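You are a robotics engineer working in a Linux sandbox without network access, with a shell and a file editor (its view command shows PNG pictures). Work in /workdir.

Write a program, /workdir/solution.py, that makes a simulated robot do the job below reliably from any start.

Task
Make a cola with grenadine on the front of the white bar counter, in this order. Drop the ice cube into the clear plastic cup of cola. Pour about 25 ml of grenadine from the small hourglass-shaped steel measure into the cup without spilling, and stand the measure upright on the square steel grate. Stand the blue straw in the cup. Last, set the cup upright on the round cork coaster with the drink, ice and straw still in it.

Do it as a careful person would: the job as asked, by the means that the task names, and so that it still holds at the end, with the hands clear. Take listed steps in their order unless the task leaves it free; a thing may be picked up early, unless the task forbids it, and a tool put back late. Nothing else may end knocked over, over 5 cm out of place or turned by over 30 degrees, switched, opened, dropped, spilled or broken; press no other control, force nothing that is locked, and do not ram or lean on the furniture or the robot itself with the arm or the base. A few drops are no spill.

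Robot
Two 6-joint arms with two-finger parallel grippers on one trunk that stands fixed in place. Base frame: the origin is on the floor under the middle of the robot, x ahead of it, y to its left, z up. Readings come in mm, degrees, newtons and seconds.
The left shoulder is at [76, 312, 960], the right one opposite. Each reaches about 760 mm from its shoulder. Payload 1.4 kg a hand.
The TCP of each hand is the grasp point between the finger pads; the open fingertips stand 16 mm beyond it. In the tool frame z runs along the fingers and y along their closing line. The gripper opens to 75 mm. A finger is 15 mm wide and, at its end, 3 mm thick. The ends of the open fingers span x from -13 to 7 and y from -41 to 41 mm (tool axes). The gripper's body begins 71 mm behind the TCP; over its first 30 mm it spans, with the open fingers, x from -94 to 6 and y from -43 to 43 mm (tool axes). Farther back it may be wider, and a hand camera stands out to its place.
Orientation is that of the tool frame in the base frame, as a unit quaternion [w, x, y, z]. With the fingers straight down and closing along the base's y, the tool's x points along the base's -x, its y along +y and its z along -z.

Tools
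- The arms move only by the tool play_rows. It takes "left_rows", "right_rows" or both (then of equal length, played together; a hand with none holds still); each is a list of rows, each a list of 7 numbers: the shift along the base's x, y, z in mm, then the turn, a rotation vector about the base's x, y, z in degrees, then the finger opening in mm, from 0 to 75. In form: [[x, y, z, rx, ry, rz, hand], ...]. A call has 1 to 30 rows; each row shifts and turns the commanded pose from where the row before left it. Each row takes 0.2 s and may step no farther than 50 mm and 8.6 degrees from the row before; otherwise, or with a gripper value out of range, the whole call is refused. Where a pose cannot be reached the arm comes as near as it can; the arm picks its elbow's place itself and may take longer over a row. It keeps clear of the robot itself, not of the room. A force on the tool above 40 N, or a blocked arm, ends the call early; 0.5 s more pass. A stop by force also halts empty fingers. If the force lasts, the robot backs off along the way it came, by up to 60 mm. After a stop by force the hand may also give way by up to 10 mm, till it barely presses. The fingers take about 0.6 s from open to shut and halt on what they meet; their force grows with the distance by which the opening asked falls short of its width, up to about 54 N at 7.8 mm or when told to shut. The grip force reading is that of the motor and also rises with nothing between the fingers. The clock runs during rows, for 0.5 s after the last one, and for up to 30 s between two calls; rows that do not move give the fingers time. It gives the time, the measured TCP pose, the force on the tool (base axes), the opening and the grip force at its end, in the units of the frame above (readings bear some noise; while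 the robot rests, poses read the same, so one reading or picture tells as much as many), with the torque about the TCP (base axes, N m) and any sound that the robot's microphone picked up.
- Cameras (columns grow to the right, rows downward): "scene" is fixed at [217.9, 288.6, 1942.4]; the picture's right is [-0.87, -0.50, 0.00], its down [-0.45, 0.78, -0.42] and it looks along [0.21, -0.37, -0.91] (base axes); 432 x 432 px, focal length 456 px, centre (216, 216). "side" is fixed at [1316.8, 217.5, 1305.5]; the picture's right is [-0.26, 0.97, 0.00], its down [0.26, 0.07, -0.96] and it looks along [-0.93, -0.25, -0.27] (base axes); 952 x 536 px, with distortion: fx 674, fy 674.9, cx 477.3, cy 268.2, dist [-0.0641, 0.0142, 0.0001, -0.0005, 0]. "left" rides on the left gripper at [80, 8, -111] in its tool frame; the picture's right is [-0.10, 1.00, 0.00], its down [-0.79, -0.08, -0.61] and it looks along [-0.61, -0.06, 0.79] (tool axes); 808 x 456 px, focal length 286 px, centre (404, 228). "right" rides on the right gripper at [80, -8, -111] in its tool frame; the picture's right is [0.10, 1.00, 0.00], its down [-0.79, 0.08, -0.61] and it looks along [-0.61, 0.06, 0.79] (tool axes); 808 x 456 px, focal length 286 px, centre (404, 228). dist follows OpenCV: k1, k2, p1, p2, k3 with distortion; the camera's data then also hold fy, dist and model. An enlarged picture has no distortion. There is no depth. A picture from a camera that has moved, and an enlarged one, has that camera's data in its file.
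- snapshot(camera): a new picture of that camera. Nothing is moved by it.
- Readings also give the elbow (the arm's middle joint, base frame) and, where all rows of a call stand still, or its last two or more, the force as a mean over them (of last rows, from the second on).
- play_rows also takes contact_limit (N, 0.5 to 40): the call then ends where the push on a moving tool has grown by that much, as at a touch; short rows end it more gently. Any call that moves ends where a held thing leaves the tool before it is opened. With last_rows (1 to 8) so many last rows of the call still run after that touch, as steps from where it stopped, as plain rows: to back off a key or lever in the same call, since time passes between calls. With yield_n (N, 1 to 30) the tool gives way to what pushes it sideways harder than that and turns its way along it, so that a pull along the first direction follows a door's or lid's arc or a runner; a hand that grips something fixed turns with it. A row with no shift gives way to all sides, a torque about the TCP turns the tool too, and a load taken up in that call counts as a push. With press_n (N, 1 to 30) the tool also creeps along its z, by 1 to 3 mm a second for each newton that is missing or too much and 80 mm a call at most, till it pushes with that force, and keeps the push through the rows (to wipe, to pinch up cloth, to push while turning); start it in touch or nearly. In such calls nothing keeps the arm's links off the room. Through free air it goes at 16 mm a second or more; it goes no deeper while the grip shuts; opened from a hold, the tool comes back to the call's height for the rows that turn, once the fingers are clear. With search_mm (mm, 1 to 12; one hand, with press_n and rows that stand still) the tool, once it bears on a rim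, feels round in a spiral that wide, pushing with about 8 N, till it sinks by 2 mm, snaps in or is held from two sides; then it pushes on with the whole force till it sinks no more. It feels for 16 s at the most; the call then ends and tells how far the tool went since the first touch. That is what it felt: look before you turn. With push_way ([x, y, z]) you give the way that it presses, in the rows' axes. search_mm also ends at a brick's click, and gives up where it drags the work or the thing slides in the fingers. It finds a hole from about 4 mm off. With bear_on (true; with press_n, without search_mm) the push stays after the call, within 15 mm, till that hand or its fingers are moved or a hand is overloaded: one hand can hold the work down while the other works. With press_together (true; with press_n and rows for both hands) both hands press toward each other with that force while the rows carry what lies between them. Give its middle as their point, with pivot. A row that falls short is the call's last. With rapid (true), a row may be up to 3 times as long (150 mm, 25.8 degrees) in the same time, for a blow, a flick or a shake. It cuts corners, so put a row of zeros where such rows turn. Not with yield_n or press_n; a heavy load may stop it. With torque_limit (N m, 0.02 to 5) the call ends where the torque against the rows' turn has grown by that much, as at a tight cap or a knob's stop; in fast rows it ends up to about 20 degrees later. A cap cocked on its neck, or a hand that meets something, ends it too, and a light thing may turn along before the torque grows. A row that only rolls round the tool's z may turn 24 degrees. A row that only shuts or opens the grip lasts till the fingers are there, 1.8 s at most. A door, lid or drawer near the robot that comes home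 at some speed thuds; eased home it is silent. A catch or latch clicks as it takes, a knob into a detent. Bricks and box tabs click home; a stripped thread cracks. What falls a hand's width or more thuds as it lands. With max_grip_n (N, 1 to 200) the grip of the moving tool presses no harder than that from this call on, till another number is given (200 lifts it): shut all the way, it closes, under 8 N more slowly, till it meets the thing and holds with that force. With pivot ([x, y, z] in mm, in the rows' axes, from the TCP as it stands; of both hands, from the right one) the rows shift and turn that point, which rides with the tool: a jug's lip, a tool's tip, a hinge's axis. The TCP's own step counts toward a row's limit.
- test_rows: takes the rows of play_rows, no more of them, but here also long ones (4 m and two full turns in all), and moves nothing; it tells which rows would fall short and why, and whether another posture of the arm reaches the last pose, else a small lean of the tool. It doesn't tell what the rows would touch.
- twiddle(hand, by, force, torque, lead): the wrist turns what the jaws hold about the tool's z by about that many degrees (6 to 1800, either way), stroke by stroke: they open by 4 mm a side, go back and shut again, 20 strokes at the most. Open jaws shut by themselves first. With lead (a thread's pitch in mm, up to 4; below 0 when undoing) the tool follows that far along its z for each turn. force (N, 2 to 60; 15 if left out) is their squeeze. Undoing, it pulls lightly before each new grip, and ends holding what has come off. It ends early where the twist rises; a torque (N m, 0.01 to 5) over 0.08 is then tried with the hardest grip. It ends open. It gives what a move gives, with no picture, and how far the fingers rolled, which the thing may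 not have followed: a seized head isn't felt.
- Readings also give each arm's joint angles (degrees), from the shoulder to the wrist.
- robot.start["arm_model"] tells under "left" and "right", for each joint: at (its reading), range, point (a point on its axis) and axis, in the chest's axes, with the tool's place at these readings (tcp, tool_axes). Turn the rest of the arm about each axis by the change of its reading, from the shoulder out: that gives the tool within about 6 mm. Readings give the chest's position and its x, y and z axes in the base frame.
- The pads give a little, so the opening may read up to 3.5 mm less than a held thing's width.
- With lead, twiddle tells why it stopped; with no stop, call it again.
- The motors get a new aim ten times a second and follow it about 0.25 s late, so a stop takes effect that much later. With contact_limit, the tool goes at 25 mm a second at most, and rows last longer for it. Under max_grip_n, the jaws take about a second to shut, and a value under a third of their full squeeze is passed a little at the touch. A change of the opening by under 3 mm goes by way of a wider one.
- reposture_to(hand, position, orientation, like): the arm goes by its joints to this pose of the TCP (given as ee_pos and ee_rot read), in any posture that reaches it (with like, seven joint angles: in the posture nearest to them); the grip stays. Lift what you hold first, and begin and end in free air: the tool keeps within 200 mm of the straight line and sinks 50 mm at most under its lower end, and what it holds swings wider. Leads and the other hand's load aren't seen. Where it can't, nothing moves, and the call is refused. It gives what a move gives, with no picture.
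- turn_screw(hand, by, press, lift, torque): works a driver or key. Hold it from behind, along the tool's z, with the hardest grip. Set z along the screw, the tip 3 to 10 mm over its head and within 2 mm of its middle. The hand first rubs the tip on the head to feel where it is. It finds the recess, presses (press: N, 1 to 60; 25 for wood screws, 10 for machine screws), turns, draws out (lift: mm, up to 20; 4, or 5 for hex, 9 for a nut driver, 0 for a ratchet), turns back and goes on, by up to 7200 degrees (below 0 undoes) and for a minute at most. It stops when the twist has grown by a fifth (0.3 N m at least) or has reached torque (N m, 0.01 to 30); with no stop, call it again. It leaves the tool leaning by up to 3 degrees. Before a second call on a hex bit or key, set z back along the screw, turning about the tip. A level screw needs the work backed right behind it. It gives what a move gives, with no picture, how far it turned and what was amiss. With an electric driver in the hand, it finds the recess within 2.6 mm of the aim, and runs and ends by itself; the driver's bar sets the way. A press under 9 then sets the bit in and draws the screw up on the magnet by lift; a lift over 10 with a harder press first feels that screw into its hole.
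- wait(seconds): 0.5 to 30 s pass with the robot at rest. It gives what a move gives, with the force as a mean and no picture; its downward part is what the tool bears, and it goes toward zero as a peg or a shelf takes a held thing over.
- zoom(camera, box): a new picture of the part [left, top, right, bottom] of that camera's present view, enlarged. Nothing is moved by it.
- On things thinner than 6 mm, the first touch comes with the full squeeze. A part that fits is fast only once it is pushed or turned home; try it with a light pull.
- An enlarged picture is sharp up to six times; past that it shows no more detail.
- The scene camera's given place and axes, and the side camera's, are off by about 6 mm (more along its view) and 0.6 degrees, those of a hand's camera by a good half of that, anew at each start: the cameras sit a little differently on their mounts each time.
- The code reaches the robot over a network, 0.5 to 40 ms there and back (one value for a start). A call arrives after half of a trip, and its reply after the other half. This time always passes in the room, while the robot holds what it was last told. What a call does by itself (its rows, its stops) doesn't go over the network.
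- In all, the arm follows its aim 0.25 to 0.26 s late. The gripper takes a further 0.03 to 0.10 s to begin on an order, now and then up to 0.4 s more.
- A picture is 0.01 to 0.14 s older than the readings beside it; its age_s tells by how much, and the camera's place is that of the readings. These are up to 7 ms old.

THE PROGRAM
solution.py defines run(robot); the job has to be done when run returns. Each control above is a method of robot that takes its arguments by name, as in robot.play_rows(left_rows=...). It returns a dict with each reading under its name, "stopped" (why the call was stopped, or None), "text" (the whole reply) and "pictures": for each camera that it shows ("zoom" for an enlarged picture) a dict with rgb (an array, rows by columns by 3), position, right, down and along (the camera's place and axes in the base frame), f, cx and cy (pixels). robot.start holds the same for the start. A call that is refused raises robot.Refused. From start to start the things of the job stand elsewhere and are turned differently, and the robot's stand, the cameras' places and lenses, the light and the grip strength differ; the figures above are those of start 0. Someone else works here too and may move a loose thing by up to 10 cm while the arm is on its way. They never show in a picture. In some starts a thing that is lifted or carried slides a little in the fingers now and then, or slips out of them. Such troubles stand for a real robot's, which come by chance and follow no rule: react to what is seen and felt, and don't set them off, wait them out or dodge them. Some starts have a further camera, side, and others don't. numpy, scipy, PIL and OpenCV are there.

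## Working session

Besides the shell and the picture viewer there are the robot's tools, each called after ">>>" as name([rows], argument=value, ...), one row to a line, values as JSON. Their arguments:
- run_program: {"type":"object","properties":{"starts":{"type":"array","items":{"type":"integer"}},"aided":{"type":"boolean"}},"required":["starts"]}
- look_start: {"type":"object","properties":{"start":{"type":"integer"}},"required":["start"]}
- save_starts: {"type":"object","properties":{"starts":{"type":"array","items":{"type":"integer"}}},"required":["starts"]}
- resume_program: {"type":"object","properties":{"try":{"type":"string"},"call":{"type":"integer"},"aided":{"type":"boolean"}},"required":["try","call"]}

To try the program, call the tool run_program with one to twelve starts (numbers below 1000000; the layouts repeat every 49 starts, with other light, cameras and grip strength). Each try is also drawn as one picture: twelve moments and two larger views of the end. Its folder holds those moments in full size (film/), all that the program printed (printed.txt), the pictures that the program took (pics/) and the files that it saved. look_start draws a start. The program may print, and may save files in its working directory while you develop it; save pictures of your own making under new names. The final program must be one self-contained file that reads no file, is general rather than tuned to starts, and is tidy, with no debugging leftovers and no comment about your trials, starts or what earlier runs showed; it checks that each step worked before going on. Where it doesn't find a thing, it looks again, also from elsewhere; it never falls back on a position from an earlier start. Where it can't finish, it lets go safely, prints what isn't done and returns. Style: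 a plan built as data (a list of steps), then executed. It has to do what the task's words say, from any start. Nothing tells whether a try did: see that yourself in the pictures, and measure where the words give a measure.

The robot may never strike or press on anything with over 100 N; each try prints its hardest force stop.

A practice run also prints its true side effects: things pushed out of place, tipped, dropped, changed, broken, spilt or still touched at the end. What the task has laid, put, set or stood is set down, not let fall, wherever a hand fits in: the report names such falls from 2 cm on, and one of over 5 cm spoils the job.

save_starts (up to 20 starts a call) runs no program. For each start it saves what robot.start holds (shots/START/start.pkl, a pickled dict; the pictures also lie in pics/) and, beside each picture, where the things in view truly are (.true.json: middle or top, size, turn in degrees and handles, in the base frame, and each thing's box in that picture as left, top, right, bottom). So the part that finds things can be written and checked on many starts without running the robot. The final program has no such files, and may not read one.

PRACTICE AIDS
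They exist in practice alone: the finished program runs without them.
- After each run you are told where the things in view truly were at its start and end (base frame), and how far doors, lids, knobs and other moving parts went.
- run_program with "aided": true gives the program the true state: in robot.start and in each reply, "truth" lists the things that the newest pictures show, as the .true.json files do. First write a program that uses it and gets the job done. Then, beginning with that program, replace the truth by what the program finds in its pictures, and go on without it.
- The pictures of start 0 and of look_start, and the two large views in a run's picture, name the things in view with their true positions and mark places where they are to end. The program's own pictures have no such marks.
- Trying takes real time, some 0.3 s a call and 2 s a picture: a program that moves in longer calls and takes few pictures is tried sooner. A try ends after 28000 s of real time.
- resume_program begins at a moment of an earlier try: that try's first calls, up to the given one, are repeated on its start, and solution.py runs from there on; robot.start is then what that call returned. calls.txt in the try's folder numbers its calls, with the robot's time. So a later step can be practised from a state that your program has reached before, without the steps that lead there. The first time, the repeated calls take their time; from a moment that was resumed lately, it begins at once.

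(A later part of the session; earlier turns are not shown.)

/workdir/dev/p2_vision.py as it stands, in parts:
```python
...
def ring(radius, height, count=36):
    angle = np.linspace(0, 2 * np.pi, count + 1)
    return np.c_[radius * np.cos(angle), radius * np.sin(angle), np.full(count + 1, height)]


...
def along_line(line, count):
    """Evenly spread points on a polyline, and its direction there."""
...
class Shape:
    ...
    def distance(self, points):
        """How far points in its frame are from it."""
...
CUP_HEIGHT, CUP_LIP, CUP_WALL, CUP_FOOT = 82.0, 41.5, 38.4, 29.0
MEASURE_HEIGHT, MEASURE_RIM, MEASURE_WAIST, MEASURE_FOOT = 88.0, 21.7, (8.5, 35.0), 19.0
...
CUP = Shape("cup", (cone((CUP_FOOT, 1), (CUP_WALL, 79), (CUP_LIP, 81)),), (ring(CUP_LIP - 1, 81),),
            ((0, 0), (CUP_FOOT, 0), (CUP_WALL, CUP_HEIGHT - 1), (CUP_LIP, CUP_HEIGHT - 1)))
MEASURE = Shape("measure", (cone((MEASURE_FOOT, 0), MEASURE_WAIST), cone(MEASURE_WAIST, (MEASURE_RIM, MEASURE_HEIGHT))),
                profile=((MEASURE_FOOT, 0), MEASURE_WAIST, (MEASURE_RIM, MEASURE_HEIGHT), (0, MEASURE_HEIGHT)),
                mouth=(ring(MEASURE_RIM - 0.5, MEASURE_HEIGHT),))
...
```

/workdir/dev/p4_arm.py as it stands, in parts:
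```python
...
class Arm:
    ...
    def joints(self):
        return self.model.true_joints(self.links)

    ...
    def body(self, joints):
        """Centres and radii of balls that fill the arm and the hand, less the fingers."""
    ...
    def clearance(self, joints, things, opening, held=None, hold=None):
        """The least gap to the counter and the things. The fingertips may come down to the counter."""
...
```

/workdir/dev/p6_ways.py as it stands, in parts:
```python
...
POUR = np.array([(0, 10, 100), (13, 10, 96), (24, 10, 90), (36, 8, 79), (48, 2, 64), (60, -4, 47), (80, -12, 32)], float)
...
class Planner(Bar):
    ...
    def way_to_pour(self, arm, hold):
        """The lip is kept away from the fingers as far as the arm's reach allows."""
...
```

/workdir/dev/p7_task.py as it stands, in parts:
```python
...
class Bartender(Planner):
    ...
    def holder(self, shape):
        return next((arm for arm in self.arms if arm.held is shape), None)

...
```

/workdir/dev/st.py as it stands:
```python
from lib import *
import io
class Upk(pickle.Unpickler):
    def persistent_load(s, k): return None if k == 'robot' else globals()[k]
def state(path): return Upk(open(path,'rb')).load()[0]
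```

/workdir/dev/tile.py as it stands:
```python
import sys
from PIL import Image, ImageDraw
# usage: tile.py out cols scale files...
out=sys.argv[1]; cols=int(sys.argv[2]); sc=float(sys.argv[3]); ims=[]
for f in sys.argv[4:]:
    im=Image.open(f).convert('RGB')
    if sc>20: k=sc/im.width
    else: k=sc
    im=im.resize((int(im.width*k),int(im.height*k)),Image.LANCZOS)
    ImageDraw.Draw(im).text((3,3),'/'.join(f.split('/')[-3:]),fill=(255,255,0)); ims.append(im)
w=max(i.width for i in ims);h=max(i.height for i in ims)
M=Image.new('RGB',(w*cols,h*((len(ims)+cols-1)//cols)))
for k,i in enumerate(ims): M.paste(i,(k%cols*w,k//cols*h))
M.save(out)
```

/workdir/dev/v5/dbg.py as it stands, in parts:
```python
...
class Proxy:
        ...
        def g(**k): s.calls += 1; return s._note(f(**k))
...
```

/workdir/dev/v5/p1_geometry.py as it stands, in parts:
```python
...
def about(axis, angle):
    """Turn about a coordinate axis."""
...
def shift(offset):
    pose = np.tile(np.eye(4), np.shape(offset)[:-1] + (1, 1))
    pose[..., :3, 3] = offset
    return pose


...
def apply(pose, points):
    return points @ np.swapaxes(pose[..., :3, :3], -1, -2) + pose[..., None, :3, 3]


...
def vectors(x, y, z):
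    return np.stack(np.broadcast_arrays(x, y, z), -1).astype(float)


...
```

>>> run_program(starts=[401,403,406,435,438,407,433,422,430,423], aided=true)

```text
start 401: the program ran to its end; ended at 288 s after 186 calls; force stops 0; side effects: none; picture: runs/026_start401/film.png
truly, at the start (base frame, mm): ice cube middle [490.0, 199.0, 912.0], turned -54.0 degrees; clear plastic cup middle [576.0, 37.0, 941.0], turned -19.0 degrees; spirit measure middle [670.0, -194.0, 944.0], turned 64.0 degrees; drip tray grate middle [597.0, -312.0, 907.0], turned 0.0 degrees; paper straw middle [430.0, 270.0, 904.0], turned -90.0 degrees; cup lane top [576.0, 37.0, 904.0], turned -19.0 degrees; coaster middle [475.0, -173.0, 903.0], turned -82.0 degrees
truly, at the end (base frame, mm): ice cube middle [475.0, -169.0, 926.0], turned -26.0 degrees; clear plastic cup middle [477.0, -177.0, 947.0], turned -48.0 degrees; spirit measure middle [596.0, -313.0, 958.0], turned 65.0 degrees; drip tray grate middle [599.0, -312.0, 907.0], turned 0.0 degrees; paper straw middle [476.0, -203.0, 975.0], turned -129.0 degrees; cup lane top [477.0, -177.0, 910.0], turned -48.0 degrees; coaster middle [478.0, -177.0, 903.0], turned -82.0 degrees
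[150] pour measure est-true [ 0.5 -2.8  1. ] tilt 68/69 40.0
The drink has risen by about 32 ml.
The drink stands on the coaster.
[288] calls 186 real 873 cpu 44 MB 272

start 403: the program ran to its end; ended at 313 s after 216 calls; force stops 0; side effects: none; picture: runs/026_start403/film.png
truly, at the start (base frame, mm): ice cube middle [626.0, 142.0, 912.0], turned -152.0 degrees; clear plastic cup middle [639.0, -73.0, 941.0], turned 22.0 degrees; spirit measure middle [663.0, -345.0, 944.0], turned 15.0 degrees; drip tray grate middle [415.0, -455.0, 907.0], turned -11.0 degrees; paper straw middle [430.0, 170.0, 904.0], turned -90.0 degrees; cup lane top [639.0, -73.0, 904.0], turned 22.0 degrees; coaster middle [382.0, -229.0, 903.0], turned 169.0 degrees
truly, at the end (base frame, mm): ice cube middle [387.0, -237.0, 925.0], turned 13.0 degrees; clear plastic cup middle [382.0, -229.0, 947.0], turned 10.0 degrees; spirit measure middle [417.0, -456.0, 958.0], turned -4.0 degrees; drip tray grate middle [415.0, -455.0, 907.0], turned -11.0 degrees; paper straw middle [402.0, -238.0, 973.0], turned -143.0 degrees; cup lane top [382.0, -229.0, 910.0], turned 10.0 degrees; coaster middle [385.0, -229.0, 903.0], turned 169.0 degrees
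[188] pour measure est-true [-0.3  0.5  0.7] tilt 67/68 40.7
The drink has risen by about 25 ml.
The drink stands on the coaster.
[313] calls 216 real 998 cpu 40 MB 272

start 406: the program ran to its end; ended at 297 s after 186 calls; force stops 0; side effects: none; picture: runs/026_start406/film.png
truly, at the start (base frame, mm): ice cube middle [594.0, 192.0, 912.0], turned -80.0 degrees; clear plastic cup middle [578.0, 69.0, 941.0], turned 55.0 degrees; spirit measure middle [581.0, -78.0, 944.0], turned 138.0 degrees; drip tray grate middle [639.0, -343.0, 907.0], turned 63.0 degrees; paper straw middle [430.0, 270.0, 904.0], turned -90.0 degrees; cup lane top [578.0, 69.0, 904.0], turned 55.0 degrees; coaster middle [448.0, -77.0, 903.0], turned -44.0 degrees
truly, at the end (base frame, mm): ice cube middle [447.0, -73.0, 926.0], turned -14.0 degrees; clear plastic cup middle [449.0, -80.0, 947.0], turned 53.0 degrees; spirit measure middle [632.0, -337.0, 958.0], turned 107.0 degrees; drip tray grate middle [639.0, -343.0, 907.0], turned 63.0 degrees; paper straw middle [471.0, -87.0, 973.0], turned -38.0 degrees; cup lane top [449.0, -80.0, 910.0], turned 53.0 degrees; coaster middle [454.0, -82.0, 903.0], turned -44.0 degrees
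[160] pour measure est-true [ 0.5 -1.1 -0.9] tilt 68/70 39.5
The drink has risen by about 26 ml.
The drink stands on the coaster.
[297] calls 186 real 1013 cpu 46 MB 270

start 435: the program ran to its end; ended at 315 s after 216 calls; force stops 0; side effects: none; picture: runs/026_start435/film.png
truly, at the start (base frame, mm): ice cube middle [635.0, 153.0, 912.0], turned 72.0 degrees; clear plastic cup middle [599.0, -29.0, 941.0], turned 61.0 degrees; spirit measure middle [635.0, -161.0, 944.0], turned 137.0 degrees; drip tray grate middle [521.0, -385.0, 907.0], turned 180.0 degrees; paper straw middle [430.0, 270.0, 904.0], turned -90.0 degrees; cup lane top [599.0, -29.0, 904.0], turned 61.0 degrees; coaster middle [409.0, -65.0, 903.0], turned 8.0 degrees
truly, at the end (base frame, mm): ice cube middle [412.0, -53.0, 927.0], turned 96.0 degrees; clear plastic cup middle [411.0, -63.0, 947.0], turned 63.0 degrees; spirit measure middle [518.0, -388.0, 958.0], turned 117.0 degrees; drip tray grate middle [523.0, -385.0, 907.0], turned 180.0 degrees; paper straw middle [432.0, -53.0, 973.0], turned -62.0 degrees; cup lane top [411.0, -63.0, 910.0], turned 63.0 degrees; coaster middle [412.0, -63.0, 903.0], turned 8.0 degrees
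Trying to drop the ice cube into the cup: the ice cube is not where it was.
[189] pour measure est-true [ 1.9 -0.4  0.9] tilt 67/68 41.1
The drink has risen by about 25 ml.
The drink stands on the coaster.
[315] calls 216 real 918 cpu 49 MB 310

start 438: the program ran to its end; ended at 320 s after 202 calls; force stops 0; side effects: none; picture: runs/026_start438/film.png
truly, at the start (base frame, mm): ice cube middle [720.0, 53.0, 912.0], turned 13.0 degrees; clear plastic cup middle [563.0, 64.0, 941.0], turned -27.0 degrees; spirit measure middle [720.0, -104.0, 944.0], turned -140.0 degrees; drip tray grate middle [700.0, -319.0, 907.0], turned 155.0 degrees; paper straw middle [580.0, 320.0, 904.0], turned -90.0 degrees; cup lane top [563.0, 64.0, 904.0], turned -27.0 degrees; coaster middle [548.0, -100.0, 903.0], turned -144.0 degrees
truly, at the end (base frame, mm): ice cube middle [550.0, -95.0, 926.0], turned 88.0 degrees; clear plastic cup middle [549.0, -101.0, 947.0], turned -34.0 degrees; spirit measure middle [702.0, -322.0, 958.0], turned -162.0 degrees; drip tray grate middle [700.0, -319.0, 907.0], turned 155.0 degrees; paper straw middle [525.0, -99.0, 974.0], turned -95.0 degrees; cup lane top [549.0, -101.0, 910.0], turned -34.0 degrees; coaster middle [551.0, -98.0, 903.0], turned -144.0 degrees
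[104] drawn (array([-79.,  75.,   0.]), {'name': 'ice cube', 'centre': [641.0, 128.0, 912.0], 'size': [26.0, 26.0, 24.0], 'yaw': 11.0, 'tilt': 0, 'foot_top_z': [900.0, 924.0]}) ice cube est-true [0.4 0.1 0. ] tilt 0/0
[180] pour measure est-true [-2.5 -2.3  5.5] tilt 68/70 40.8
The drink has risen by about 29 ml.
The drink stands on the coaster.
[320] calls 202 real 918 cpu 57 MB 303

start 407: the program ran to its end; ended at 326 s after 222 calls; force stops 0; side effects: none; picture: runs/026_start407/film.png
truly, at the start (base frame, mm): ice cube middle [605.0, 79.0, 912.0], turned 152.0 degrees; clear plastic cup middle [488.0, -14.0, 941.0], turned -94.0 degrees; spirit measure middle [577.0, -29.0, 944.0], turned 118.0 degrees; drip tray grate middle [527.0, -422.0, 907.0], turned 121.0 degrees; paper straw middle [430.0, 270.0, 904.0], turned -90.0 degrees; cup lane top [488.0, -14.0, 904.0], turned -94.0 degrees; coaster middle [583.0, -142.0, 903.0], turned -63.0 degrees
truly, at the end (base frame, mm): ice cube middle [575.0, -141.0, 926.0], turned 150.0 degrees; clear plastic cup middle [583.0, -143.0, 947.0], turned -101.0 degrees; spirit measure middle [534.0, -422.0, 958.0], turned 96.0 degrees; drip tray grate middle [527.0, -422.0, 907.0], turned 121.0 degrees; paper straw middle [590.0, -120.0, 974.0], turned -146.0 degrees; cup lane top [583.0, -143.0, 910.0], turned -101.0 degrees; coaster middle [584.0, -142.0, 903.0], turned -63.0 degrees
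Trying to drop the ice cube into the cup: the ice cube is not where it was.
[192] pour measure est-true [-2.8  0.3 -0.4] tilt 67/67 40.3
The drink has risen by about 28 ml.
The drink stands on the coaster.
[326] calls 222 real 997 cpu 56 MB 306

start 433: the program ran to its end; ended at 305 s after 187 calls; force stops 0; side effects: none; picture: runs/026_start433/film.png
truly, at the start (base frame, mm): ice cube middle [612.0, 350.0, 912.0], turned -112.0 degrees; clear plastic cup middle [531.0, 218.0, 941.0], turned -163.0 degrees; spirit measure middle [708.0, 62.0, 944.0], turned -1.0 degrees; drip tray grate middle [621.0, -249.0, 907.0], turned 80.0 degrees; paper straw middle [580.0, 420.0, 904.0], turned -90.0 degrees; cup lane top [531.0, 218.0, 904.0], turned -163.0 degrees; coaster middle [541.0, 41.0, 903.0], turned -61.0 degrees
truly, at the end (base frame, mm): ice cube middle [545.0, 32.0, 926.0], turned -175.0 degrees; clear plastic cup middle [541.0, 40.0, 947.0], turned 146.0 degrees; spirit measure middle [594.0, -212.0, 958.0], turned -31.0 degrees; drip tray grate middle [621.0, -249.0, 907.0], turned 80.0 degrees; paper straw middle [561.0, 31.0, 973.0], turned -50.0 degrees; cup lane top [541.0, 40.0, 910.0], turned 146.0 degrees; coaster middle [542.0, 41.0, 903.0], turned -61.0 degrees
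[152] pour measure est-true [-0.2  0.  -0. ] tilt 67/69 41.4
The drink has risen by about 26 ml.
The drink stands on the coaster.
[305] calls 187 real 910 cpu 45 MB 270

start 422: the program ran to its end; ended at 328 s after 224 calls; force stops 0; side effects: none; picture: runs/026_start422/film.png
truly, at the start (base frame, mm): ice cube middle [545.0, 213.0, 912.0], turned 50.0 degrees; clear plastic cup middle [523.0, -15.0, 941.0], turned 154.0 degrees; spirit measure middle [711.0, -56.0, 944.0], turned 92.0 degrees; drip tray grate middle [579.0, -329.0, 907.0], turned 140.0 degrees; paper straw middle [530.0, 270.0, 904.0], turned -90.0 degrees; cup lane top [523.0, -15.0, 904.0], turned 154.0 degrees; coaster middle [546.0, -149.0, 903.0], turned -170.0 degrees
truly, at the end (base frame, mm): ice cube middle [540.0, -153.0, 926.0], turned 85.0 degrees; clear plastic cup middle [545.0, -149.0, 947.0], turned 138.0 degrees; spirit measure middle [578.0, -326.0, 958.0], turned 78.0 degrees; drip tray grate middle [579.0, -329.0, 907.0], turned 140.0 degrees; paper straw middle [556.0, -126.0, 975.0], turned -172.0 degrees; cup lane top [545.0, -149.0, 910.0], turned 138.0 degrees; coaster middle [549.0, -150.0, 903.0], turned -170.0 degrees
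[160] pour measure est-true [-1.2  1.6  2. ] tilt 67/68 40.1
The drink has risen by about 28 ml.
Trying to stand the straw in the cup: the fingers missed the straw.
The drink stands on the coaster.
[328] calls 224 real 964 cpu 51 MB 306

start 430: the program ran to its end; ended at 347 s after 224 calls; force stops 0; side effects: none; picture: runs/026_start430/film.png
truly, at the start (base frame, mm): ice cube middle [668.0, -83.0, 912.0], turned 63.0 degrees; clear plastic cup middle [555.0, -76.0, 941.0], turned 163.0 degrees; spirit measure middle [695.0, -259.0, 944.0], turned -133.0 degrees; drip tray grate middle [515.0, -388.0, 907.0], turned 153.0 degrees; paper straw middle [530.0, 170.0, 904.0], turned -90.0 degrees; cup lane top [555.0, -76.0, 904.0], turned 163.0 degrees; coaster middle [502.0, -217.0, 903.0], turned -76.0 degrees
truly, at the end (base frame, mm): ice cube middle [499.0, -224.0, 926.0], turned 58.0 degrees; clear plastic cup middle [505.0, -214.0, 947.0], turned 160.0 degrees; spirit measure middle [519.0, -390.0, 958.0], turned -148.0 degrees; drip tray grate middle [515.0, -388.0, 907.0], turned 153.0 degrees; paper straw middle [491.0, -229.0, 972.0], turned 168.0 degrees; cup lane top [505.0, -214.0, 910.0], turned 160.0 degrees; coaster middle [505.0, -217.0, 903.0], turned -76.0 degrees
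[127] drawn (array([-43., -69.,   0.]), {'name': 'ice cube', 'centre': [625.0, -152.0, 912.0], 'size': [26.0, 26.0, 24.0], 'yaw': 63.0, 'tilt': 0, 'foot_top_z': [900.0, 924.0]}) ice cube est-true [-0.9 -0.5  0. ] tilt 0/0
[210] pour measure est-true [-1.9  0.7  2.6] tilt 67/71 40.1
The drink has risen by about 28 ml.
The drink stands on the coaster.
[347] calls 224 real 1003 cpu 59 MB 312

start 423: the program ran to its end; ended at 336 s after 211 calls; force stops 0; side effects: none; picture: runs/026_start423/film.png
truly, at the start (base frame, mm): ice cube middle [408.0, 206.0, 912.0], turned -2.0 degrees; clear plastic cup middle [640.0, 118.0, 941.0], turned -120.0 degrees; spirit measure middle [642.0, -161.0, 944.0], turned 2.0 degrees; drip tray grate middle [493.0, -301.0, 907.0], turned -147.0 degrees; paper straw middle [430.0, 370.0, 904.0], turned -90.0 degrees; cup lane top [640.0, 118.0, 904.0], turned -120.0 degrees; coaster middle [422.0, -23.0, 903.0], turned -105.0 degrees
truly, at the end (base frame, mm): ice cube middle [419.0, -22.0, 926.0], turned 30.0 degrees; clear plastic cup middle [423.0, -25.0, 947.0], turned -159.0 degrees; spirit measure middle [480.0, -290.0, 958.0], turned 22.0 degrees; drip tray grate middle [493.0, -301.0, 907.0], turned -147.0 degrees; paper straw middle [401.0, -35.0, 974.0], turned 161.0 degrees; cup lane top [423.0, -25.0, 910.0], turned -159.0 degrees; coaster middle [427.0, -28.0, 903.0], turned -105.0 degrees
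[188] pour measure est-true [-0.1  1.2  0.3] tilt 68/69 40.2
The drink has risen by about 28 ml.
The drink stands on the coaster.
[336] calls 211 real 1037 cpu 46 MB 271
```

```bash
cd /workdir/runs; for d in 026_start*; do echo "== $d"; grep -h "MOVED\|SETBACK\|STOPPED\|reply" $d/log.txt | grep -v "MOVED straw.*tilt \(1\?[0-9]\?[0-9]\) hands.*xx" | cut -c1-150 | head -14; done; cat ../dev/level.py
```

```text
== 026_start401
[234]   MOVED straw [  3. -12. -10.] tilt 146 hands [62, 756] call 149
[259]   MOVED straw [-12. -21.   2.] tilt 149 hands [49, 749] call 166
[274]   MOVED coaster [ 2. -2.  0.] tilt 0 hands [87, 529] call 177
[277]   MOVED straw [ 2. -2. -2.] tilt 147 hands [27, 484] call 180
== 026_start403
[198]   MOVED cup [-4.  4.  0.] tilt 0 hands [798, 105] call 132
[266]   MOVED straw [15.  4. -9.] tilt 147 hands [63, 662] call 182
[292]   MOVED straw [-9. 47.  0.] tilt 146 hands [814, 60] call 199
[306]   MOVED coaster [3. 0. 0.] tilt 0 hands [867, 85] call 209
[307]   MOVED straw [ 0. -4. -1.] tilt 144 hands [864, 45] call 211
== 026_start406
[250]   MOVED straw [ 18.   1. -10.] tilt 146 hands [62, 738] call 151
[273]   MOVED cup [ 7. -5.  1.] tilt 2 hands [52, 771] call 167
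[273]   MOVED straw [22.  8.  1.] tilt 147 hands [61, 748] call 167
[287]   MOVED coaster [ 3. -2.  0.] tilt 0 hands [90, 599] call 178
[288]   MOVED coaster [ 2. -2.  0.] tilt 0 hands [89, 598] call 179
[289]   MOVED straw [ 5.  3. -1.] tilt 145 hands [46, 577] call 181
== 026_start407
[93]   MOVED ice cube [41. 55.  0.] tilt 0 hands [84, 799] call 50
[97] SETBACK the ice cube is not where it was
[277]   MOVED straw [ 7. -6. -1.] tilt 169 hands [59, 651] call 185
[302]   MOVED cup [0. 4. 0.] tilt 0 hands [685, 52] call 202
[302]   MOVED straw [-24.  44. -10.] tilt 146 hands [704, 69] call 202
== 026_start422
[232] SETBACK the fingers missed the straw
[276]   MOVED straw [11.  6. -7.] tilt 148 hands [61, 650] call 185
[303]   MOVED cup [ 4. -1.  1.] tilt 1 hands [704, 46] call 204
[303]   MOVED straw [-1. 35.  1.] tilt 149 hands [723, 59] call 204
[319]   MOVED coaster [ 3. -1.  0.] tilt 0 hands [841, 85] call 217
[321]   MOVED straw [-9.  9. -1.] tilt 147 hands [824, 38] call 219
== 026_start423
[288]   MOVED cup [ 3. -1.  0.] tilt 0 hands [100, 838] call 174
[289]   MOVED straw [-13. -17.  -3.] tilt 160 hands [62, 833] call 176
[291]   MOVED straw [-23.   8.  -7.] tilt 147 hands [66, 812] call 177
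[311]   MOVED straw [ 6. -3.  0.] tilt 145 hands [56, 811] call 192
[326]   MOVED coaster [ 2. -2.  0.] tilt 0 hands [83, 638] call 203
[327]   MOVED coaster [ 3. -3.  0.] tilt 0 hands [83, 637] call 204
[328]   MOVED cup [ 2.  1. -2.] tilt 0 hands [42, 624] call 206
[328]   MOVED straw [3. 3. 0.] tilt 146 hands [52, 601] call 206
== 026_start430
[119]   MOVED ice cube [-43. -69.   0.] tilt 0 hands [836, 44] call 61
[299]   MOVED straw [ -5. -11.  -8.] tilt 146 hands [60, 631] call 188
[325]   MOVED cup [4. 0. 1.] tilt 1 hands [776, 52] call 205
[325]   MOVED straw [13.  8.  1.] tilt 146 hands [796, 65] call 205
[340]   MOVED cup [ 3.  4. -1.] tilt 0 hands [886, 53] call 219
[340]   MOVED straw [-28.   5.  -1.] tilt 143 hands [903, 66] call 219
[340]   MOVED coaster [3. 0. 0.] tilt 0 hands [893, 87] call 219
== 026_start433
[202]   MOVED measure [ 2. -2. -2.] tilt 0 hands [28, 545] call 114
[255]   MOVED straw [-5.  1.  0.] tilt 9 hands [70, 876] call 151
[257]   MOVED straw [-2.  6. -1.] tilt 12 hands [66, 875] call 152
[280]   MOVED straw [ 53.   3. -11.] tilt 36 hands [53, 880] call 168
== 026_start435
[90]   MOVED ice cube [-68. -55.   0.] tilt 0 hands [82, 867] call 49
[94] SETBACK the ice cube is not where it was
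[226]   MOVED measure [-4.  0. -1.] tilt 0 hands [1050, 23] call 147
[267]   MOVED straw [ 16.   4. -10.] tilt 146 hands [59, 666] call 181
[293]   MOVED cup [3. 1. 1.] tilt 1 hands [755, 47] call 198
[293]   MOVED straw [ 8. 13. -1.] tilt 144 hands [776, 61] call 198
[307]   MOVED coaster [3. 2. 0.] tilt 0 hands [723, 84] call 209
[308]   MOVED straw [ 2. 18. -1.] tilt 145 hands [721, 57] call 211
== 026_start438
[96]   MOVED ice cube [-79.  75.   0.] tilt 0 hands [38, 825] call 44
[124]   MOVED ice cube [0. 6. 0.] tilt 1 hands [12, 848] call 72
[176]   MOVED cup [3. 3. 0.] tilt 0 hands [651, 116] call 108
[180]   MOVED cup [2. 6. 0.] tilt 0 hands [650, 104] call 109
[222]   MOVED measure [-3.  0. -1.] tilt 0 hands [1050, 19] call 131
[268]   MOVED cup [ 3. -1.  0.] tilt 0 hands [118, 767] call 164
[269]   MOVED straw [-2.  2. -2.] tilt 25 hands [73, 738] call 166
[271]   MOVED straw [ 3. 10. -6.] tilt 34 hands [72, 740] call 167
[312]   MOVED coaster [3. 2. 0.] tilt 0 hands [794, 82] call 195
from lib import *
def level(pic,centre,show=None):
    "cola level from a side zoom: fit the cup, then find the front edge of the liquid"
    v=View(pic,camera_pose(pic)); p=shift((*centre[:2],centre[2]-41))
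    c=place(v.pose)-place(p); az=bearing(c); p=p@about(Z,az)
    p,s=fit([v],CUP,p,(0.01,10,10,0,0,0)); p,s=fit([v],CUP,p,(3,2,2,0,0,0))
    zs=np.arange(3,45,.1); an=np.radians(np.linspace(-55,55,60)); r=(CUP_FOOT-.5+(CUP_WALL-CUP_FOOT)*zs/81)[:,None]
    pts=np.stack([r*np.cos(an),r*np.sin(an),zs[:,None]+0*an],-1)
    prof=np.median(sample(blur(v.logs.mean(2),.8),v.project(apply(p,pts.reshape(-1,3))).reshape(len(zs),-1,2)),1)
    g=np.gradient(cv2.GaussianBlur(prof[:,None],(0,0),3)[:,0]); 
    return p,s,zs,prof,g,v
def vol(z): 
    r0=CUP_FOOT-.7; r=r0+(CUP_WALL-CUP_FOOT)*z/81; return np.pi*z*(r0*r0+r0*r+r*r)/3/1000
if __name__=='__main__':
    K=kept(sys.argv[1]); ims=[]
    for i,k in enumerate(K):
        if k['tag'] in sys.argv[2:]:
            p,s,zs,prof,g,v=level(k['pic'],k['truth']['cup']['centre']); top=[j for j in np.argsort(-g) if 0<j<len(g)-1 and g[j]>=max(g[j-1],g[j+1])][:2]
            print(i,k['tag'],'fit %.2f'%s,[(round(float(zs[j]),1),round(float(g[j]*100),1),round(float(vol(zs[j])),1)) for j in top])
            im=draw(v,CUP,p); z=zs[top[0]]
            for u in v.project(apply(p,ring(CUP_FOOT-.5+(CUP_WALL-CUP_FOOT)*z/81,z))): cv2.circle(im,(int(u[0]+.5),int(u[1]+.5)),1,(255,0,0),-1)
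            ims.append(im[:,200:750])
    sheet(ims[:2]+ims[-2:],4)
```

```bash
cd /workdir/dev; for d in ../runs/026_start* ../runs/019_start*; do echo "$d: $(grep -h '] level' $d/log.txt | awk '{print $3}' | tr '\n' ' ') | side: $(python level.py $d/keep.pkl side_cup 2>&1 | tr '\n' ' ' | cut -c1-200)"; done
```

```text
../runs/026_start401: 14.5 19.0 32.5  | side: 18 side_cup fit 0.76 [(23.8, 1.5, 65.9), (14.8, 1.2, 39.5)] 35 side_cup fit 0.80 [(31.0, 1.8, 88.3), (24.4, 1.5, 67.7)] 54 side_cup fit 0.68 [(31.1, 1.6, 88.7), (24.9, 1.1, 69.3)] 69 side_cup fit 0.77
../runs/026_start403: 15.75 20.0 30.5  | side: 38 side_cup fit 0.76 [(13.6, 2.1, 36.2), (24.5, 0.6, 68.0)] 55 side_cup fit 0.76 [(24.0, 2.6, 66.5), (32.9, 0.9, 94.4)] 74 side_cup fit 0.74 [(24.4, 1.9, 67.7), (32.1, 1.9, 91.9)] 89 side_cup fit 0.70
../runs/026_start406: 14.0 18.5 29.5  | side: 16 side_cup fit 0.80 [(14.5, 3.2, 38.7), (17.0, 2.6, 45.8)] 34 side_cup fit 0.82 [(28.0, 3.1, 78.8), (25.6, 2.9, 71.4)] 54 side_cup fit 0.75 [(24.9, 2.2, 69.3), (27.4, 2.2, 77.0)] 69 side_cup fit 0.73
../runs/026_start407: 12.25 18.0 29.75  | side: 33 side_cup fit 0.78 [(42.5, 5.6, 126.7), (34.6, 2.2, 100.0)] 51 side_cup fit 0.78 [(33.7, 1.1, 97.0), (23.6, 0.3, 65.3)] 70 side_cup fit 0.70 [(33.8, 0.8, 97.4), (33.0, 0.7, 94.8)] 85 side_cup fit 0.
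../runs/026_start422: 13.0 17.75 29.75  | side: 18 side_cup fit 0.78 [(13.3, 4.7, 35.3), (38.4, 1.0, 112.6)] 36 side_cup fit 0.78 [(23.9, 5.0, 66.2), (30.4, 0.9, 86.4)] 68 side_cup fit 0.76 [(24.3, 4.4, 67.4), (30.3, 0.9, 86.1)] 83 side_cup fit 0.7
../runs/026_start423: 15.0 18.5 30.5  | side: 16 side_cup fit 0.66 [(14.9, 1.3, 39.8), (39.5, 0.8, 116.4)] 46 side_cup fit 0.70 [(25.4, 1.4, 70.8), (38.4, 1.0, 112.6)] 65 side_cup fit 0.69 [(25.6, 1.0, 71.4), (35.0, 0.5, 101.3)] 80 side_cup fit 0
../runs/026_start430: 12.0 17.0 28.75  | side: 25 side_cup fit 0.64 [(14.2, 3.6, 37.8), (29.3, 0.9, 82.9)] 43 side_cup fit 0.67 [(24.7, 4.5, 68.7), (28.4, 1.0, 80.1)] 62 side_cup fit 0.62 [(25.7, 3.6, 71.7), (29.2, 0.9, 82.6)] 77 side_cup fit 0.60
../runs/026_start433: 12.5 17.75 28.75  | side: 16 side_cup fit 0.72 [(14.9, 2.6, 39.8), (32.6, 0.9, 93.5)] 33 side_cup fit 0.75 [(25.0, 2.8, 69.6), (43.2, 1.3, 129.1)] 52 side_cup fit 0.73 [(25.6, 2.3, 71.4), (31.1, 0.9, 88.7)] 67 side_cup fit 0.7
../runs/026_start435: 14.25 19.0 29.5  | side: 30 side_cup fit 0.67 [(14.6, 2.7, 39.0), (36.7, 1.0, 106.9)] 48 side_cup fit 0.72 [(24.3, 3.1, 67.4), (30.8, 0.6, 87.7)] 67 side_cup fit 0.61 [(25.4, 2.6, 70.8), (30.6, 0.7, 87.1)] 82 side_cup fit 0.7
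../runs/026_start438: 12.75 17.5 29.75  | side: 21 side_cup fit 0.72 [(15.1, 4.3, 40.4), (39.5, 1.7, 116.4)] 38 side_cup fit 0.74 [(25.6, 4.5, 71.4), (44.2, 0.6, 132.6)] 57 side_cup fit 0.70 [(25.4, 3.7, 70.8), (34.8, 0.7, 100.6)] 72 side_cup fit 0
../runs/019_start354: 14.0 19.0 30.25  | side: 33 side_cup fit 0.74 [(15.0, 3.1, 40.1), (31.5, 2.1, 89.9)] 51 side_cup fit 0.75 [(25.3, 3.4, 70.5), (43.0, 2.0, 128.4)] 70 side_cup fit 0.69 [(25.8, 2.4, 72.0), (33.2, 0.6, 95.4)] 85 side_cup fit 0.7
../runs/019_start356: 16.25 19.75  | side: 20 side_cup fit 0.77 [(14.4, 2.2, 38.4), (40.6, 1.3, 120.1)] 72 side_cup fit 0.79 [(13.4, 2.2, 35.6), (39.7, 1.1, 117.0)] 
../runs/019_start359: 14.75 20.0 31.25  | side: 28 side_cup fit 0.68 [(14.9, 2.7, 39.8), (42.7, 1.3, 127.3)] 58 side_cup fit 0.70 [(25.5, 3.0, 71.1), (40.7, 0.6, 120.4)] 90 side_cup fit 0.72 [(25.8, 2.0, 72.0), (38.5, 0.8, 113.0)] 105 side_cup fit 
../runs/019_start367: 14.5 19.5 30.25  | side: 26 side_cup fit 0.78 [(14.1, 3.3, 37.6), (42.1, 1.9, 125.3)] 43 side_cup fit 0.80 [(24.2, 3.7, 67.1), (44.4, 2.3, 133.3)] 75 side_cup fit 0.77 [(24.6, 2.8, 68.3), (42.4, 0.7, 126.3)] 90 side_cup fit 0
../runs/019_start376: 12.0 18.0 30.25  | side: 31 side_cup fit 0.70 [(13.5, 4.0, 35.9), (34.8, 0.9, 100.6)] 48 side_cup fit 0.72 [(24.4, 4.0, 67.7), (35.0, 0.7, 101.3)] 80 side_cup fit 0.72 [(25.0, 3.4, 69.6), (44.4, 0.8, 133.3)] 95 side_cup fit 0
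../runs/019_start381: 13.5 18.75 30.0  | side: 26 side_cup fit 0.72 [(14.0, 3.2, 37.3), (34.7, 0.9, 100.3)] 43 side_cup fit 0.75 [(24.0, 3.8, 66.5), (37.6, 1.3, 109.9)] 62 side_cup fit 0.67 [(24.8, 3.1, 69.0), (41.8, 1.7, 124.2)] 77 side_cup fit 0
../runs/019_start382: 16.25 20.25 31.0  | side: 33 side_cup fit 0.74 [(17.5, 12.0, 47.3), (13.5, 4.6, 35.9)] 50 side_cup fit 0.75 [(28.0, 11.9, 78.8), (23.8, 4.3, 65.9)] 69 side_cup fit 0.68 [(28.7, 8.8, 81.0), (23.9, 3.3, 66.2)] 84 side_cup fit 0.
../runs/019_start384: 13.5 17.75 29.0  | side: 16 side_cup fit 0.70 [(17.8, 9.3, 48.1), (14.3, 4.6, 38.1)] 34 side_cup fit 0.70 [(28.2, 9.8, 79.5), (24.9, 3.9, 69.3)] 53 side_cup fit 0.70 [(28.2, 8.0, 79.5), (25.0, 3.0, 69.6)] 68 side_cup fit 0.67
../runs/019_start389: 13.5 18.25 30.25  | side: 30 side_cup fit 0.76 [(40.2, 2.0, 118.7), (43.3, 1.5, 129.4)] 48 side_cup fit 0.77 [(25.1, 1.3, 69.9), (38.1, 0.9, 111.6)] 77 side_cup fit 0.74 [(25.9, 1.1, 72.3), (37.8, 0.5, 110.6)] 92 side_cup fit 
../runs/019_start391: 14.0 18.75 29.5  | side: 24 side_cup fit 0.74 [(14.0, 3.4, 37.3), (42.9, 1.1, 128.0)] 41 side_cup fit 0.76 [(24.3, 4.0, 67.4), (33.8, 0.9, 97.4)] 60 side_cup fit 0.76 [(24.4, 3.2, 67.7), (32.6, 1.0, 93.5)] 75 side_cup fit 0.7
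```

```bash
cd /workdir/runs; rm -f /workdir/a.png; python ../dev/tile.py /workdir/a.png 2 900 026_start403/d*_side_pour.jpg 026_start403/d*[0-9]_pour.jpg 026_start438/d*_side_pour.jpg 026_start438/d*[0-9]_pour.jpg 026_start406/d*_side_pour.jpg 026_start401/d*_side_pour.jpg; for s in 403 438; do sed -n '/picked call.*measure/,/== pour/p' 026_start$s/log.txt | cut -c1-200; done
```

```text
[171] picked call 121 measure est-true [-0.5  0.9 -1. ] tilt 2/1
[177] sight 0.40 chi 1.4 [-0.5 -0.1  0.1]
[177] held hand 0.50 [ 0.9  1.1 -0.8  0.7 -0.3 -0. ] measure est-true [-1.1  0.4 -0.8] tilt 1/0 pic [54]
[177] fit scene 0.23 [-0.7 -1.4  0.   0.   0.   0. ] cup est-true [-1.5 -0.5 -0.5] tilt 0/0 pic [55]
[177] fit hand 0.32 [0.6 0.5 0.  0.  0.  0. ] cup est-true [-0.3  1.4 -0.5] tilt 0/0 pic [56]
[179] CHECKPOINT bring_measure_cup call 125
[179] brought measure est-true [-1.3  2.  -0. ] tilt 1/2 cost 31.9
[180] settle [-0.3 -0.2 -5.1] -> [ 0.1 -1.   0.3] 1
[188] pour measure est-true [-0.3  0.5  0.7] tilt 67/68 40.7
[198]   MOVED cup [-4.  4.  0.] tilt 0 hands [798, 105] call 132
[211] fit scene 0.69 [-6.9  2.   0.   0.   0.   0. ] cup est-true [-1.3  0.2 -0.5] tilt 0/0 pic [59]
[211] level 30.5 pic 60
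[211] == pour the grenadine into the cup True real 346
[162] picked call 102 measure est-true [0.4 1.1 2.6] tilt 1/1
[169] sight 0.31 chi 8.0 [-1.8 -0.9 -0.8]
[169] held hand 0.60 [-0.6  4.5  0.8  3.2  0.8 -0. ] measure est-true [-0.4 -0.1  3.8] tilt 1/3 pic [37]
[169] fit scene 0.71 [-0.2 -0.2  0.   0.   0.   0. ] cup est-true [-3.3 -0.3 -0.5] tilt 0/0 pic [38]
[169] fit hand 0.19 [ 3.6 12.7  0.   0.   0.   0. ] cup est-true [ 0.3 12.4 -0.5] tilt 0/0 pic [39]
[172] CHECKPOINT bring_measure_cup call 106
[172] brought measure est-true [-1.1  0.   3.8] tilt 0/4 cost 21.0
[172] settle [-0.  -0.7 -2.2] -> [-1.4  0.2 -1.3] 1
[176]   MOVED cup [3. 3. 0.] tilt 0 hands [651, 116] call 108
[180]   MOVED cup [2. 6. 0.] tilt 0 hands [650, 104] call 109
[180] pour measure est-true [-2.5 -2.3  5.5] tilt 68/70 40.8
[203] fit scene 0.77 [5.9 8.7 0.  0.  0.  0. ] cup est-true [-2.4 -0.7 -0.5] tilt 0/0 pic [42]
[203] level 29.75 pic 43
[203] == pour the grenadine into the cup True real 319
```

View /workdir/a.png

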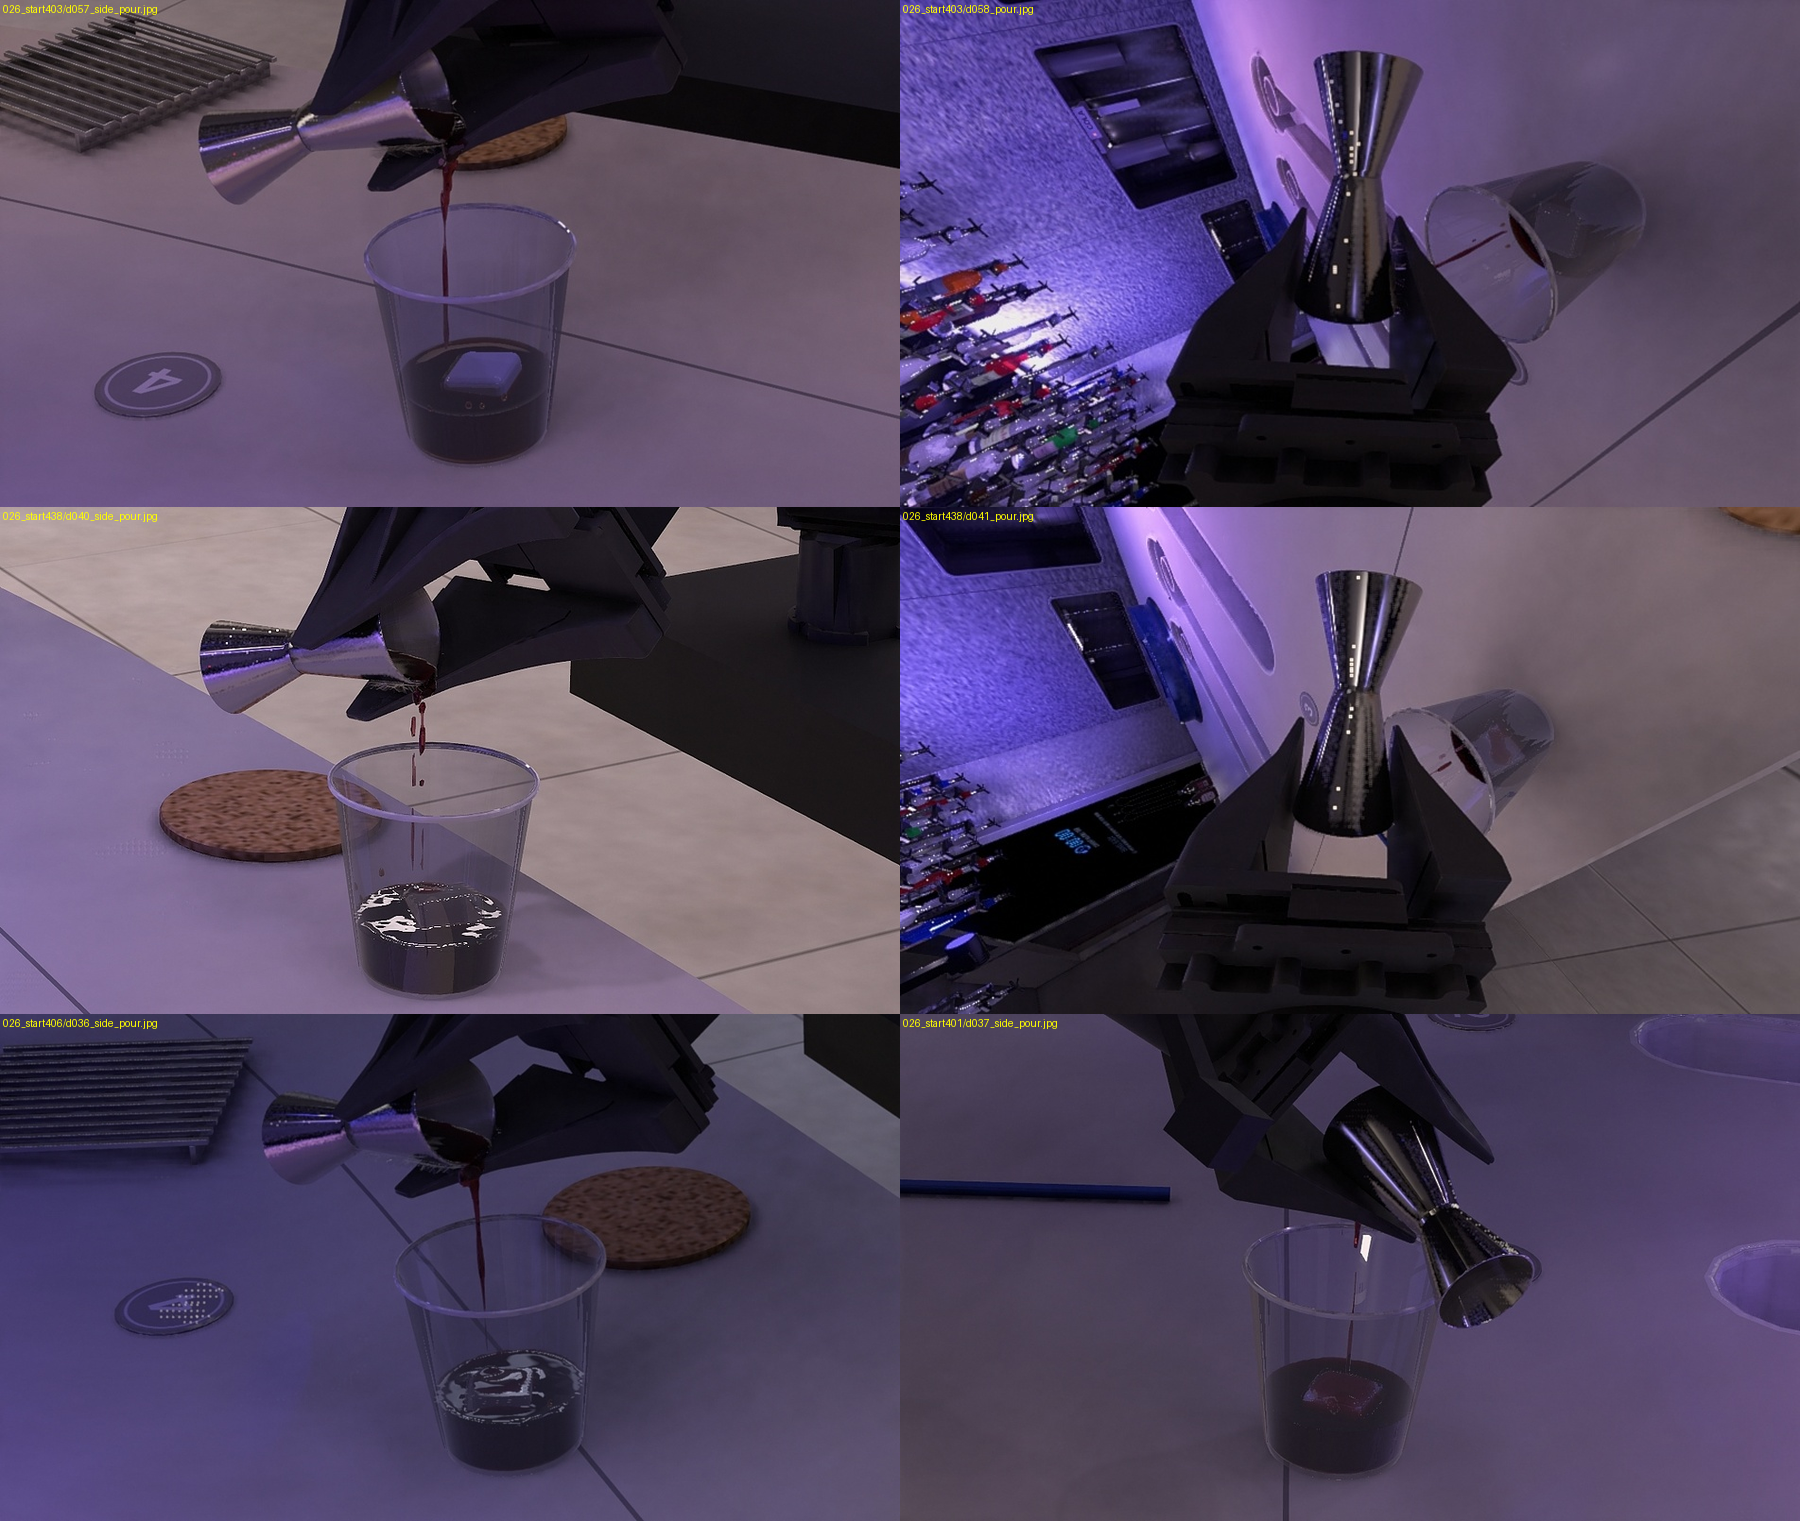

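```bash
cd /workdir/dev; cat > t47.py <<'E'
from st import *
tilts=np.arange(0,81,6.)
def gaps(P):
    past,over=(np.interp(tilts,P[:,0],P[:,c]) for c in (1,2))
    M=shift(vectors(past,0,CUP_HEIGHT+over))@about(Y,tilts)@shift((-MEASURE_RIM,0,-MEASURE_HEIGHT))
    wall=along_line(np.array(MEASURE.profile[:3],float),40)[0]; pts=np.vstack([ring(r,h,72) for r,h in np.r_[wall,[MEASURE.profile[0]]]])
    return CUP.distance(apply(M,pts)).min(1), CUP.distance(apply(M,MEASURE.probes)).min(1)
print(tilts); print(*gaps(POUR),sep='\n')
for s in (403,438):
    b=state(f'../runs/026_start{s}/state_bring_measure_cup.pkl'); b=b[0] if isinstance(b,tuple) else b
    arm=b.holder(MEASURE); w=b.way_to_pour(arm,arm.hold); path=np.linspace(w.joints[:-1],w.joints[1:],3,endpoint=False).transpose(1,0,2).reshape(-1,6)
    print(s,'with',arm.clearance(path,{CUP:b.things[CUP]},43,MEASURE,arm.hold).round(),'\n without',arm.clearance(path,{CUP:b.things[CUP]},43).round())
    c,r=arm.body(path); g=CUP.distance(apply(np.linalg.inv(b.things[CUP]),c))-r; print(' ball',g.argmin(1),g.min(1).round()); print(w.joints.round())
    for m in pickle.load(open(f'../runs/026_start{s}/moves.pkl','rb')):
        if m['held']=='measure': print('  ',round(m['t']),len(m['goal']),m['err'].round(1))
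E
python t47.py
```

```text
[ 0.  6. 12. 18. 24. 30. 36. 42. 48. 54. 60. 66. 72. 78.]
[15.11 15.37 16.08 15.25 14.05 10.69 11.29 16.93 24.48 29.91 33.52 36.73 36.61 35.42]
[15.11 15.52 16.84 15.54 14.07 10.69 11.29 16.93 24.53 30.7  33.54 36.73 37.12 35.46]
403 with [15. 15. 15. 16. 15. 13. 12. 10. 11. 16. 21. 26. 31. 28. 24.] 
 without [64. 63. 63. 63. 62. 62. 61. 56. 52. 48. 42. 36. 31. 28. 24.]
 ball [15 15 15  8  8  8  8  8  8  8  8  8  8  8  8] [ 98. 101. 105. 110. 107. 105. 104.  99.  95.  92.  85.  79.  74.  68.  63.]
[[ 15.  45.  46.  24.  66. -11.]
 [ 17.  47.  40.  32.  75. -23.]
 [ 20.  48.  38.  35.  84. -34.]
 [ 22.  47.  42.  33.  93. -44.]
 [ 24.  46.  49.  26. 102. -54.]
 [ 26.  46.  56.  18. 110. -66.]]
   171 8 [-2.4  0.8 -9.4  0.1  1.2 -0.1]
   177 26 [-1.7 -0.2  0.1 -0.2  0.2 -0.1]
   179 4 [-0.3 -0.2 -5.1 -0.1  0.7 -0.4]
   180 1 [ 0.1 -1.   0.3 -0.1  0.1  0.1]
   184 18 [-0.4  0.8 -1.3  0.2  0.2  0.4]
   188 18 [ 0.1  0.2  7.4  0.8 -0.6 -0. ]
   198 27 [ 0.2 -0.8  2.4 -0.4 -0.6 -0.1]
   205 26 [ 2.3  0.3  1.   0.  -0.3  0.1]
   211 26 [ 0.2 -1.9  0.6 -0.4  0.2 -0.3]
   216 19 [-0.7 -1.  -1.1  0.2  0.2 -0.2]
   218 4 [ 0.1  1.  -2.5  0.  -0.   0.3]
   219 4 [-0.7 -0.5 -1.   0.1  0.2 -0.2]
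   221 7 [ 0.5 -0.6  1.6 -0.1 -0.   0.2]
   222 1 [ 0.3  0.3  1.1  0.1 -0.1 -0. ]
   223 1 [ 1.5 -1.9  3.7 -0.1 -0.5 -0.2]
   224 1 [ 2.4 -1.1  6.1 -0.5 -0.8  0. ]
438 with [15. 15. 16. 16. 14. 13. 12. 10. 11. 16. 22. 27. 29. 25. 22.] 
 without [64. 65. 64. 64. 63. 62. 61. 56. 51. 47. 40. 34. 29. 25. 22.]
 ball [15 15 15  8  8  8  8  8  8  8  8  8  8  8  8] [102. 106. 111. 113. 111. 110. 109. 105. 102.  99.  93.  87.  82.  77.  72.]
[[ 29.  39.  54.  27.  58. -19.]
 [ 32.  42.  46.  37.  68. -31.]
 [ 35.  43.  42.  43.  78. -40.]
 [ 38.  43.  43.  43.  89. -49.]
 [ 40.  43.  49.  39. 100. -58.]
 [ 43.  42.  55.  33. 110. -67.]]
   162 8 [ 0.4  0.3 -4.4 -0.2  0.4  0.1]
   169 25 [-1.5 -1.8 -2.6 -0.8  0.7 -0.6]
   172 6 [-0.  -0.7 -2.2 -0.4  0.2 -0.2]
   172 1 [-1.4  0.2 -1.3 -0.   0.3  0.3]
   176 18 [-0.2  0.8 -6.2 -0.2  0.9 -0. ]
   180 18 [-0.9  1.9  3.   0.6 -0.2  0.4]
   190 26 [ 1.2 -2.   2.9 -0.1 -0.8 -0.2]
   197 28 [ 1.5  0.4  1.9  0.1 -0.3  0.1]
   203 28 [-1.2 -0.   0.4 -0.4  0.3 -0.1]
   208 20 [-1.5  0.5 -3.   0.3  0.1 -0.3]
   213 20 [ 0.4  0.2 -1.3  0.  -0.   0.1]
   215 5 [ 0.3  0.3 -1.4  0.2 -0.2  0. ]
   217 4 [ 0.1 -0.9 -0.1 -0.1  0.  -0.2]
   219 7 [-0.1  0.6 -0.   0.4  0.3  0.3]
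   219 1 [ 0.6  0.1  0.8  0.1 -0.  -0. ]
   220 1 [ 0.4  1.1  1.6 -0.  -0.   0.1]
   221 1 [ 2.6 -0.4  3.4 -0.  -0.9 -0. ]
   222 1 [ 4.  -0.5  7.4 -0.1 -1.5 -0. ]
```

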